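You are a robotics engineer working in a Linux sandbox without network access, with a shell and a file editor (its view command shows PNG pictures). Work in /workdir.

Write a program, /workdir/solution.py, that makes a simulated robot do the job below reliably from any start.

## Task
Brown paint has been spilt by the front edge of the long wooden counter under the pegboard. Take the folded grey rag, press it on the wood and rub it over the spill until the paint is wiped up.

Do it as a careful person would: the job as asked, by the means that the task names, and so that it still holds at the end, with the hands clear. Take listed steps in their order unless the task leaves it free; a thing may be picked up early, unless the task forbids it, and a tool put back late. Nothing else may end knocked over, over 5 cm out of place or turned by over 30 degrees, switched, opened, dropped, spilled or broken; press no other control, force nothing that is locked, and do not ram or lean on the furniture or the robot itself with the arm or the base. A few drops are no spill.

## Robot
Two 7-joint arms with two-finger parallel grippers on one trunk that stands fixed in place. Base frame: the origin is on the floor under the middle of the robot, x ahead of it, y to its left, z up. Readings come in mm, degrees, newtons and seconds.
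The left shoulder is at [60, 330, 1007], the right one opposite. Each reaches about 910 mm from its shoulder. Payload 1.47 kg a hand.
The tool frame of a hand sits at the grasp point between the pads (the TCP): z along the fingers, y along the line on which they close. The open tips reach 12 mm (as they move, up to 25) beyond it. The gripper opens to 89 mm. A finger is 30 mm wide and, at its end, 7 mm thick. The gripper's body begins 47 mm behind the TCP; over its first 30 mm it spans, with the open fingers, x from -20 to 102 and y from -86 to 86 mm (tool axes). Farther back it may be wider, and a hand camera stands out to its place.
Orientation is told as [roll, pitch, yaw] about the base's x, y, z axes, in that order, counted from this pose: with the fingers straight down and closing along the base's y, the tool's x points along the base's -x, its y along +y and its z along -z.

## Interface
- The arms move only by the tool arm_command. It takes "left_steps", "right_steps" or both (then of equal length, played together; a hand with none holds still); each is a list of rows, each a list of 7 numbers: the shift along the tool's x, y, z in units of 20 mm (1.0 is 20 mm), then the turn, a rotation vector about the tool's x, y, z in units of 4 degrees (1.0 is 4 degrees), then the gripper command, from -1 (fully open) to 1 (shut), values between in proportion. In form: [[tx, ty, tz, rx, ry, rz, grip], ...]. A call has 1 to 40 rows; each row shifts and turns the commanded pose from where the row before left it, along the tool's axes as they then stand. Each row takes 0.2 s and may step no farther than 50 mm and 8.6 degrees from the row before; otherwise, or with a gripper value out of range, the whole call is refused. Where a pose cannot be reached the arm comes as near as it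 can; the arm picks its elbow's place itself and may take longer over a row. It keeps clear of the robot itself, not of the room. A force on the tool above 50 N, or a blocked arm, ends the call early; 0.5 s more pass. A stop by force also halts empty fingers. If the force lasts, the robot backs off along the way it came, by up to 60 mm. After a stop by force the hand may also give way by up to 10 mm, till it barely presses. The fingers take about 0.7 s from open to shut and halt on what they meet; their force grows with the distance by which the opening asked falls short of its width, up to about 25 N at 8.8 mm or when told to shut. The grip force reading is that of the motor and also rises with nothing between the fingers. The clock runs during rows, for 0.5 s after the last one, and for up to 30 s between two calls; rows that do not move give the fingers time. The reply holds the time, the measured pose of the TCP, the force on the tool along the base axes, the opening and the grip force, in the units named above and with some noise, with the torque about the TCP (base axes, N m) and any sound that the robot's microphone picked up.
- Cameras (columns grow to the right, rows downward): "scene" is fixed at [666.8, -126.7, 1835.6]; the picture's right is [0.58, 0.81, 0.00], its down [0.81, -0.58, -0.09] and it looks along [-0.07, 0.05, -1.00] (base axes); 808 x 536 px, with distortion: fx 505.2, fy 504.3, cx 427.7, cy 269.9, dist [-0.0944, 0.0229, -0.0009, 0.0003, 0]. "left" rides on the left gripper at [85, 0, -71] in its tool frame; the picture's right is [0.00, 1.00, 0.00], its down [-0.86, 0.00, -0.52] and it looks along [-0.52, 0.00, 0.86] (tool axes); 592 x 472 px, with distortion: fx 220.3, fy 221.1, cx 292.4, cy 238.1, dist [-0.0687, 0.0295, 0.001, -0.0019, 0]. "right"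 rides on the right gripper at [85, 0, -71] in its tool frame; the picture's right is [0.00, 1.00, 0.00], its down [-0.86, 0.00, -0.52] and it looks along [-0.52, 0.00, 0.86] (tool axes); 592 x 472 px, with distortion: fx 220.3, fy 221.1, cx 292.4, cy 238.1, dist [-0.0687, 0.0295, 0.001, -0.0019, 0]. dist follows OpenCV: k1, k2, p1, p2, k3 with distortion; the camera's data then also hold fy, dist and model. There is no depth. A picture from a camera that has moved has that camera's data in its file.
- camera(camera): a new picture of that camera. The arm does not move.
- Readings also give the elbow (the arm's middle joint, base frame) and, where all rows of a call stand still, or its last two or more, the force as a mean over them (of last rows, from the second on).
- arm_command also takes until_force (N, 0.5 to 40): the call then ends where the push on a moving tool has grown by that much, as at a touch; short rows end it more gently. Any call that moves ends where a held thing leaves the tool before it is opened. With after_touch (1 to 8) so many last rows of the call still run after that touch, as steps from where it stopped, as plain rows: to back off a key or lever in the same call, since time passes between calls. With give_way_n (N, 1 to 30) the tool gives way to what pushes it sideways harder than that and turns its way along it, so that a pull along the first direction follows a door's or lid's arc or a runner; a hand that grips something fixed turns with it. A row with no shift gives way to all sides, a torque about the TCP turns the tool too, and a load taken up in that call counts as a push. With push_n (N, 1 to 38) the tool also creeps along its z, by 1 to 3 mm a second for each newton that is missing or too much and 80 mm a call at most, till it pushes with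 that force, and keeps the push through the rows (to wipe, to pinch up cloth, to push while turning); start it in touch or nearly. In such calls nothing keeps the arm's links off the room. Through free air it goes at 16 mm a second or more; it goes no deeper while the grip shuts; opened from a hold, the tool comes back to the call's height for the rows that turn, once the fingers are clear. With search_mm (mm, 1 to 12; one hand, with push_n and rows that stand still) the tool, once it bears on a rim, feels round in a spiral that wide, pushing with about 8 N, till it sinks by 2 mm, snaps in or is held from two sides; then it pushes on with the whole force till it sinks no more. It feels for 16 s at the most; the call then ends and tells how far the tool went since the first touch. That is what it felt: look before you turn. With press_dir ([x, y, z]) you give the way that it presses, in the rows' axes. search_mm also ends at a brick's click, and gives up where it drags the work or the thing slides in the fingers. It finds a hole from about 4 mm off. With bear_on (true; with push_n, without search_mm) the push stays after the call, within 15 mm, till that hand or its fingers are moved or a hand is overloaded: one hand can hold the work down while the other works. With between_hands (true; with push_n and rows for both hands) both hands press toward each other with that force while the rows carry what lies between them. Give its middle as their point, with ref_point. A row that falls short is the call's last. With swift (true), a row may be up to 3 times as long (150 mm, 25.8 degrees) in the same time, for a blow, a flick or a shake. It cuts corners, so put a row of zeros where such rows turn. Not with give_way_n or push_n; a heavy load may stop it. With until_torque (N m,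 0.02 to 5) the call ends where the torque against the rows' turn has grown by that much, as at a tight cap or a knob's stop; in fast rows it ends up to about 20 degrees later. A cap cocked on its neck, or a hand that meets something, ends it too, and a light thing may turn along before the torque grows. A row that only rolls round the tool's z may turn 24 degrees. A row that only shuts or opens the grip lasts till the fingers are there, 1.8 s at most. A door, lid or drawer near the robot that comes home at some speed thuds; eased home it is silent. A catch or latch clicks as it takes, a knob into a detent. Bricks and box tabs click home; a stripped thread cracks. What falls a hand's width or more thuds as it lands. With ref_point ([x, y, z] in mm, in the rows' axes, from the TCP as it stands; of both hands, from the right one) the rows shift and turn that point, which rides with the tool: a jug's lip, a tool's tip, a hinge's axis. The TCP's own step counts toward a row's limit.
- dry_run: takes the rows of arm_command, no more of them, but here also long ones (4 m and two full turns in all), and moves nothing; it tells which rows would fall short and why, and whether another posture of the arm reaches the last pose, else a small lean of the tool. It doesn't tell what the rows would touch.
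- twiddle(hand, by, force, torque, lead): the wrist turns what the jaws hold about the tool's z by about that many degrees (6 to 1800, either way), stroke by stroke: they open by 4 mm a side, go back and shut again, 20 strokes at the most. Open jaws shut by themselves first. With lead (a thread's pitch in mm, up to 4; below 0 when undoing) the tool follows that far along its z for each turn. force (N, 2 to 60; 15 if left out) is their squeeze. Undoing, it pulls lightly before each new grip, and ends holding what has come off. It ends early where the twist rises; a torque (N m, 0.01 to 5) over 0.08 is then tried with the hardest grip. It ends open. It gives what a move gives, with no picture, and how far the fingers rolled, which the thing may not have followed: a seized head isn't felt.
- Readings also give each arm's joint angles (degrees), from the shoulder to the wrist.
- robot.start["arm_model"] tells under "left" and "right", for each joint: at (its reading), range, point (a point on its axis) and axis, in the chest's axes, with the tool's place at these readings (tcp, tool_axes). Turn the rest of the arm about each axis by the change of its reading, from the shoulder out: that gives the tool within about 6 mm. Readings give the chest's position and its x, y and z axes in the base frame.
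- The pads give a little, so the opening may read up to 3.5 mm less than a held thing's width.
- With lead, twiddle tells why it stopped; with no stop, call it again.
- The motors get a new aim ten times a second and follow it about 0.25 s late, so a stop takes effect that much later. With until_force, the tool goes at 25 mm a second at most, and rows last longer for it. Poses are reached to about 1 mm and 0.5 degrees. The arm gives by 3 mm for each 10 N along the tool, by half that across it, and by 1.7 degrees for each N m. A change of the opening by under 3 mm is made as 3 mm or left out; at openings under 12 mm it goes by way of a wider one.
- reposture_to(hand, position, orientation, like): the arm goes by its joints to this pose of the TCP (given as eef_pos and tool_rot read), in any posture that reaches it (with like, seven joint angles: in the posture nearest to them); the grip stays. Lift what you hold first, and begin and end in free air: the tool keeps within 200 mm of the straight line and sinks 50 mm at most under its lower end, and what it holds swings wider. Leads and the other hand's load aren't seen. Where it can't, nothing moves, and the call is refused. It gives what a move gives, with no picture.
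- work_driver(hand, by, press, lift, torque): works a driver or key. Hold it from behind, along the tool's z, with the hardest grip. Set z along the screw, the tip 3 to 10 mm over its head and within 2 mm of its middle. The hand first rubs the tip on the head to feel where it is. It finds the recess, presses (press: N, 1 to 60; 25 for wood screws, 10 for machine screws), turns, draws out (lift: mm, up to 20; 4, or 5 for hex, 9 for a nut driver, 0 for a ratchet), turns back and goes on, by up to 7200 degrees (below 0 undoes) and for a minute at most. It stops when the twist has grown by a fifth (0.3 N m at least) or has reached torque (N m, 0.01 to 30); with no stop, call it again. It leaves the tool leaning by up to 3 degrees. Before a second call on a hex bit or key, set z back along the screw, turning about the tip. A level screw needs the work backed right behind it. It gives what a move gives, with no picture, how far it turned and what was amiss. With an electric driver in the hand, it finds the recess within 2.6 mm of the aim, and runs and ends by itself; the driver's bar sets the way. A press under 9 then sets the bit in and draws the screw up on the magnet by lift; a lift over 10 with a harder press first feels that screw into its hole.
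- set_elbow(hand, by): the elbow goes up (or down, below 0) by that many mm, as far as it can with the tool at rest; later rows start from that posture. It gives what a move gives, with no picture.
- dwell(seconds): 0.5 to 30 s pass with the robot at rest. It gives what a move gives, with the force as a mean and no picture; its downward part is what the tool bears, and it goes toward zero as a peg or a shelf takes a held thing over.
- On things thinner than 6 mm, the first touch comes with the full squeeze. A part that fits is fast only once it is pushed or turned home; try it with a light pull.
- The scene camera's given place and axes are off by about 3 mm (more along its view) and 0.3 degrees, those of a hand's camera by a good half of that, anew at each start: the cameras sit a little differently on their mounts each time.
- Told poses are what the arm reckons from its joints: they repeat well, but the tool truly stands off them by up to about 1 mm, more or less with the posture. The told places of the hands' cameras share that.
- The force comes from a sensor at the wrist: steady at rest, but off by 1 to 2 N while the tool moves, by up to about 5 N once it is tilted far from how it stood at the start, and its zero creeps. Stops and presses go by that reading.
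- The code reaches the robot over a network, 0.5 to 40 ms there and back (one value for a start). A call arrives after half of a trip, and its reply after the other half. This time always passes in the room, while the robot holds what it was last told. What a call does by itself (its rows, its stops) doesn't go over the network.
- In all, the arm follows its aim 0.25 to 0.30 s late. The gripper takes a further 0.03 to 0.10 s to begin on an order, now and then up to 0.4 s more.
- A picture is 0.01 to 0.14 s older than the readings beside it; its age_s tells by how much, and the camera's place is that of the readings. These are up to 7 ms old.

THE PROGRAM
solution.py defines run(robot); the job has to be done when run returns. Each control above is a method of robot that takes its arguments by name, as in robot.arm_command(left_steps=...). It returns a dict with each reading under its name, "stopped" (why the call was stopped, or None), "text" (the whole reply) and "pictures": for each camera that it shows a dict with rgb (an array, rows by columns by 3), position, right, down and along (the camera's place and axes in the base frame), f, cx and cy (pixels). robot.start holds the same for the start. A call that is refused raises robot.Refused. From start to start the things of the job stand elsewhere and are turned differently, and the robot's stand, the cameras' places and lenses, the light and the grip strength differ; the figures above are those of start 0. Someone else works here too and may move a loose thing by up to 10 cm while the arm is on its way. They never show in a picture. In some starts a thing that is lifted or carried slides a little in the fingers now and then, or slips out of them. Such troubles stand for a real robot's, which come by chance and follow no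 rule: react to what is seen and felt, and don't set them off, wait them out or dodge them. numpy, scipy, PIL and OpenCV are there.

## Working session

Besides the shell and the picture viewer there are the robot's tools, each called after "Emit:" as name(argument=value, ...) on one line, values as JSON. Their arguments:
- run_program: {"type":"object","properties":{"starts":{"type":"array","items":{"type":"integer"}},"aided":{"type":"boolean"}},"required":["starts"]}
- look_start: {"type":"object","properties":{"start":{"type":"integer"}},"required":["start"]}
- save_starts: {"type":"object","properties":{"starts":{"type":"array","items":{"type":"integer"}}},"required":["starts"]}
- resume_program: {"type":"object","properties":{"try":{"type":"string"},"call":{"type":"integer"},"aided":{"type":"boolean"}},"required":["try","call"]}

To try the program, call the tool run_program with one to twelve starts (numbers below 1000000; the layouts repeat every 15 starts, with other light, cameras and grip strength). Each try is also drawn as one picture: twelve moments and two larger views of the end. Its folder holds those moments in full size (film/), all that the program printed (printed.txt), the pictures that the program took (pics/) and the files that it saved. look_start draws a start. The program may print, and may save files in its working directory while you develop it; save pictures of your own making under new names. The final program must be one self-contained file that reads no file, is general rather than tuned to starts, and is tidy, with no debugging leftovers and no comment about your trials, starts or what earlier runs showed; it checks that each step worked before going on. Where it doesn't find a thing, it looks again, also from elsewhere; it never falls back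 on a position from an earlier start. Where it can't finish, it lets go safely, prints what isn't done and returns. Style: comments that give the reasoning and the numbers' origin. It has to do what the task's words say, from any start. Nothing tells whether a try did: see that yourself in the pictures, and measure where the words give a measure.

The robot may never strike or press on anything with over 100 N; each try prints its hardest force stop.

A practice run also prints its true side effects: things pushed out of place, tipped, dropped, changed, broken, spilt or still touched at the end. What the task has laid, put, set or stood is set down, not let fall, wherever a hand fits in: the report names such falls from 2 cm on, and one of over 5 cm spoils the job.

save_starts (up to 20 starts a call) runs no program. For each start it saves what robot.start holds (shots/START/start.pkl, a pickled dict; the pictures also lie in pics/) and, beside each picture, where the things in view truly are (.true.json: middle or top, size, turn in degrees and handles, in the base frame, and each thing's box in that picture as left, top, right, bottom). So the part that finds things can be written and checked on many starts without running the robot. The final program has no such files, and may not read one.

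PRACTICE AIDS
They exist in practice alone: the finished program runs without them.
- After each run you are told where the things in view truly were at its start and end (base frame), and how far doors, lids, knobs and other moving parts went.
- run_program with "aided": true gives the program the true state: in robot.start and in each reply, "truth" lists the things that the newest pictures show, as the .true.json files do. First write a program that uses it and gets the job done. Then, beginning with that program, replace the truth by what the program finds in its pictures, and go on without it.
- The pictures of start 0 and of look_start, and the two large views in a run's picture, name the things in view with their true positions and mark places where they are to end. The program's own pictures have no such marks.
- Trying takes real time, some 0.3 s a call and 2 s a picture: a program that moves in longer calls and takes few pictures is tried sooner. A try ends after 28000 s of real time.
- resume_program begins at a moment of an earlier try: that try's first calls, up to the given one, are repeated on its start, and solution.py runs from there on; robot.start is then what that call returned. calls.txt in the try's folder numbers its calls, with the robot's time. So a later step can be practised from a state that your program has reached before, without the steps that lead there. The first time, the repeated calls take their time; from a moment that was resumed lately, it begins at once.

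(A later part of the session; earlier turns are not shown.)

View /workdir/dev/resid.png

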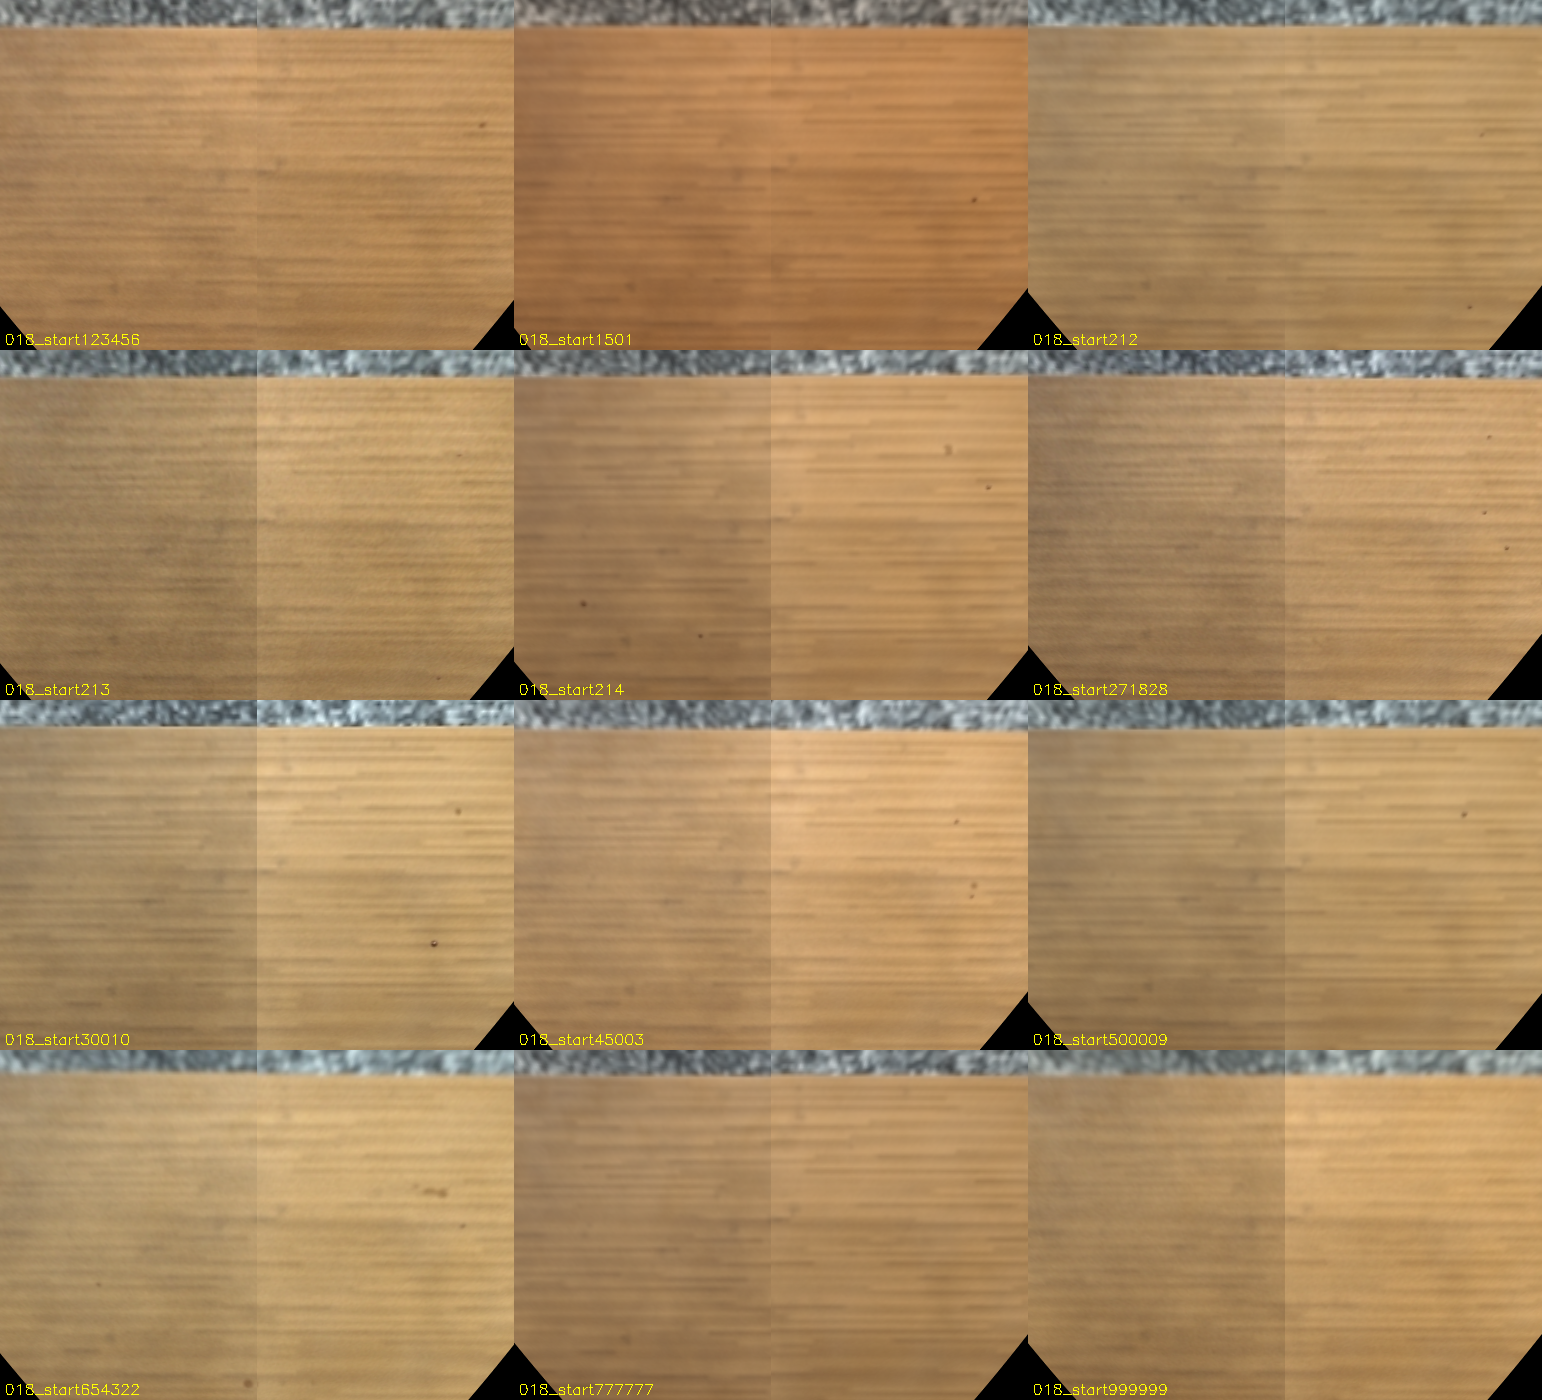

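View /workdir/dev/ends.png

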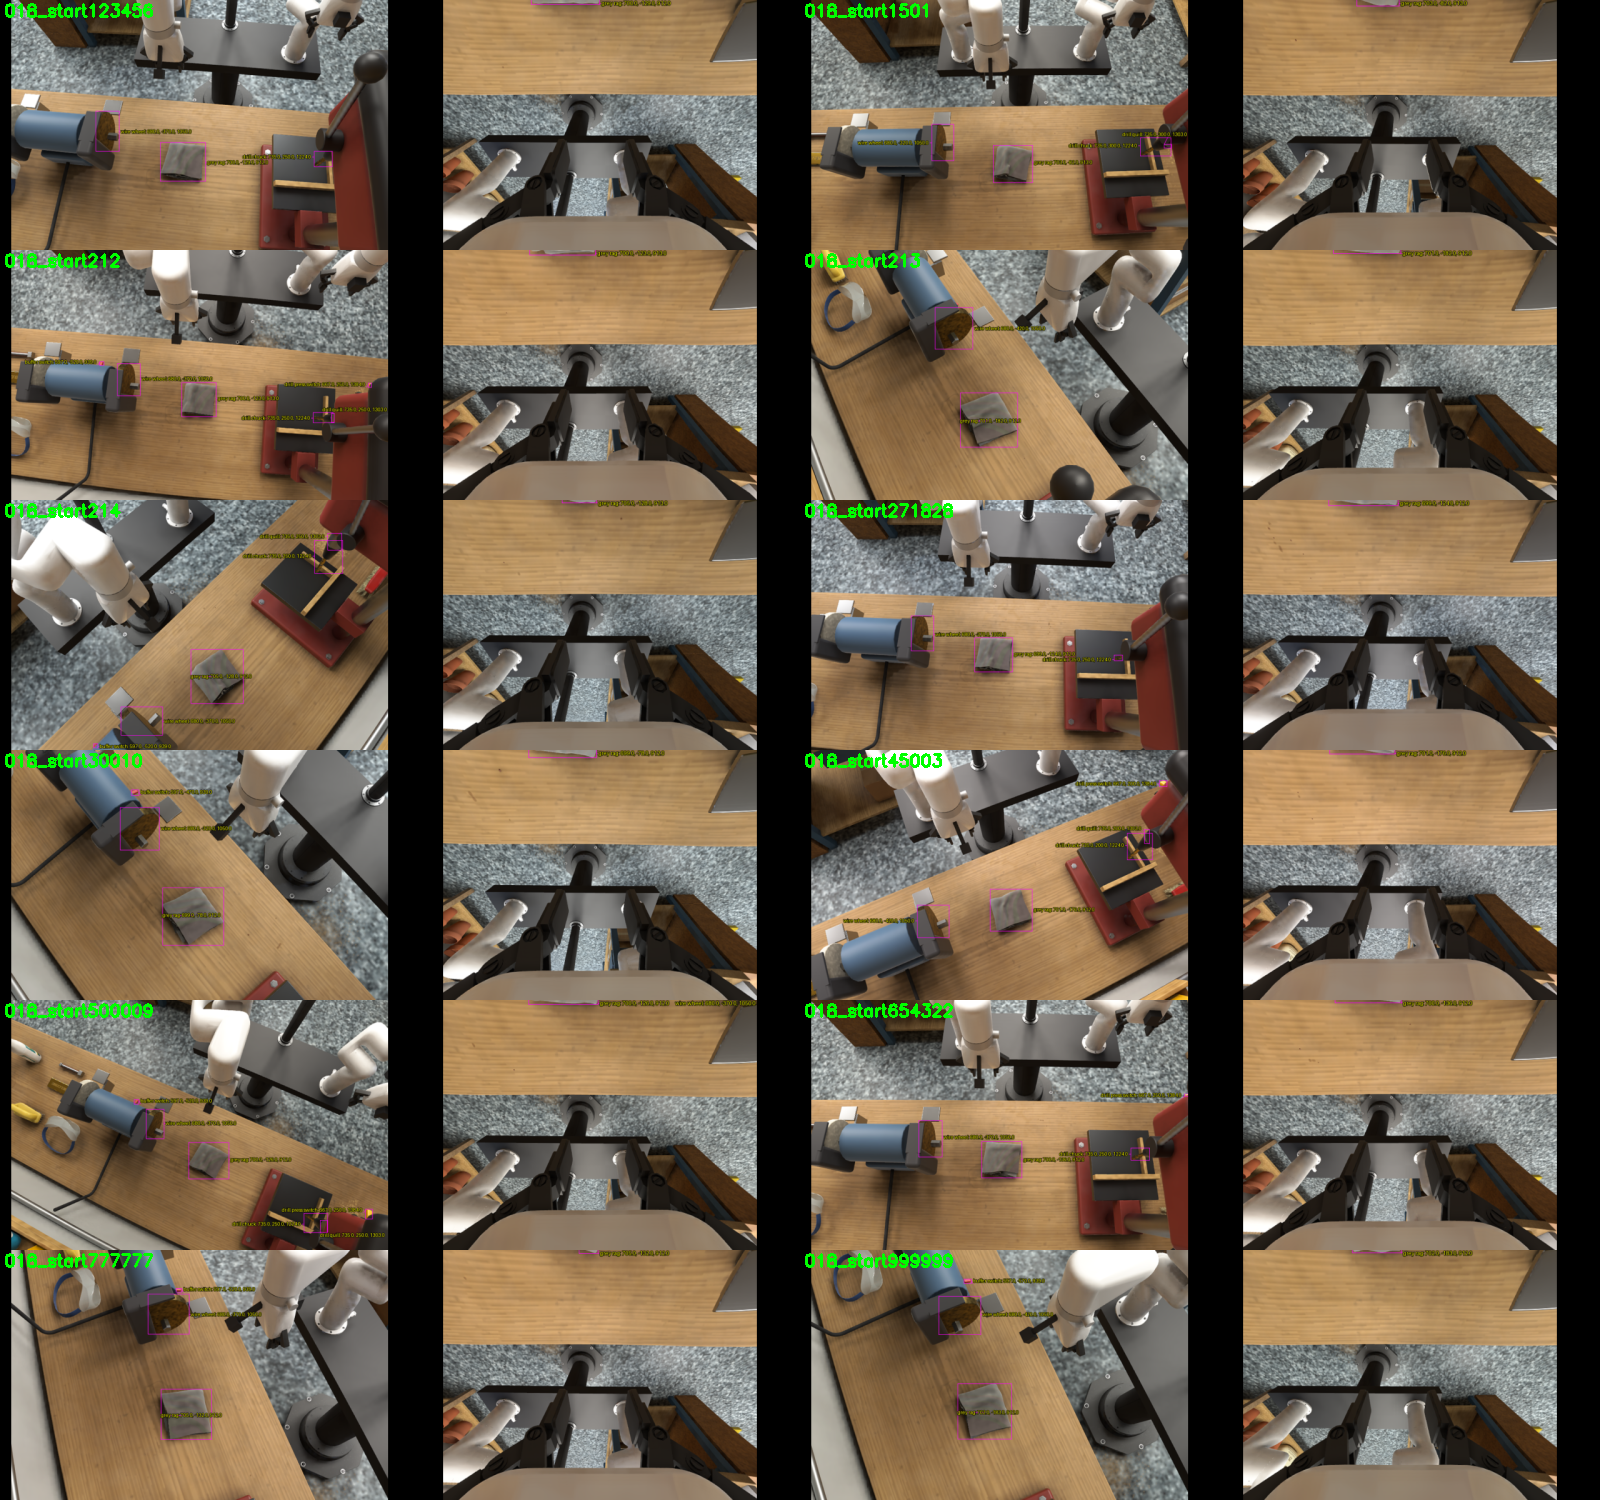

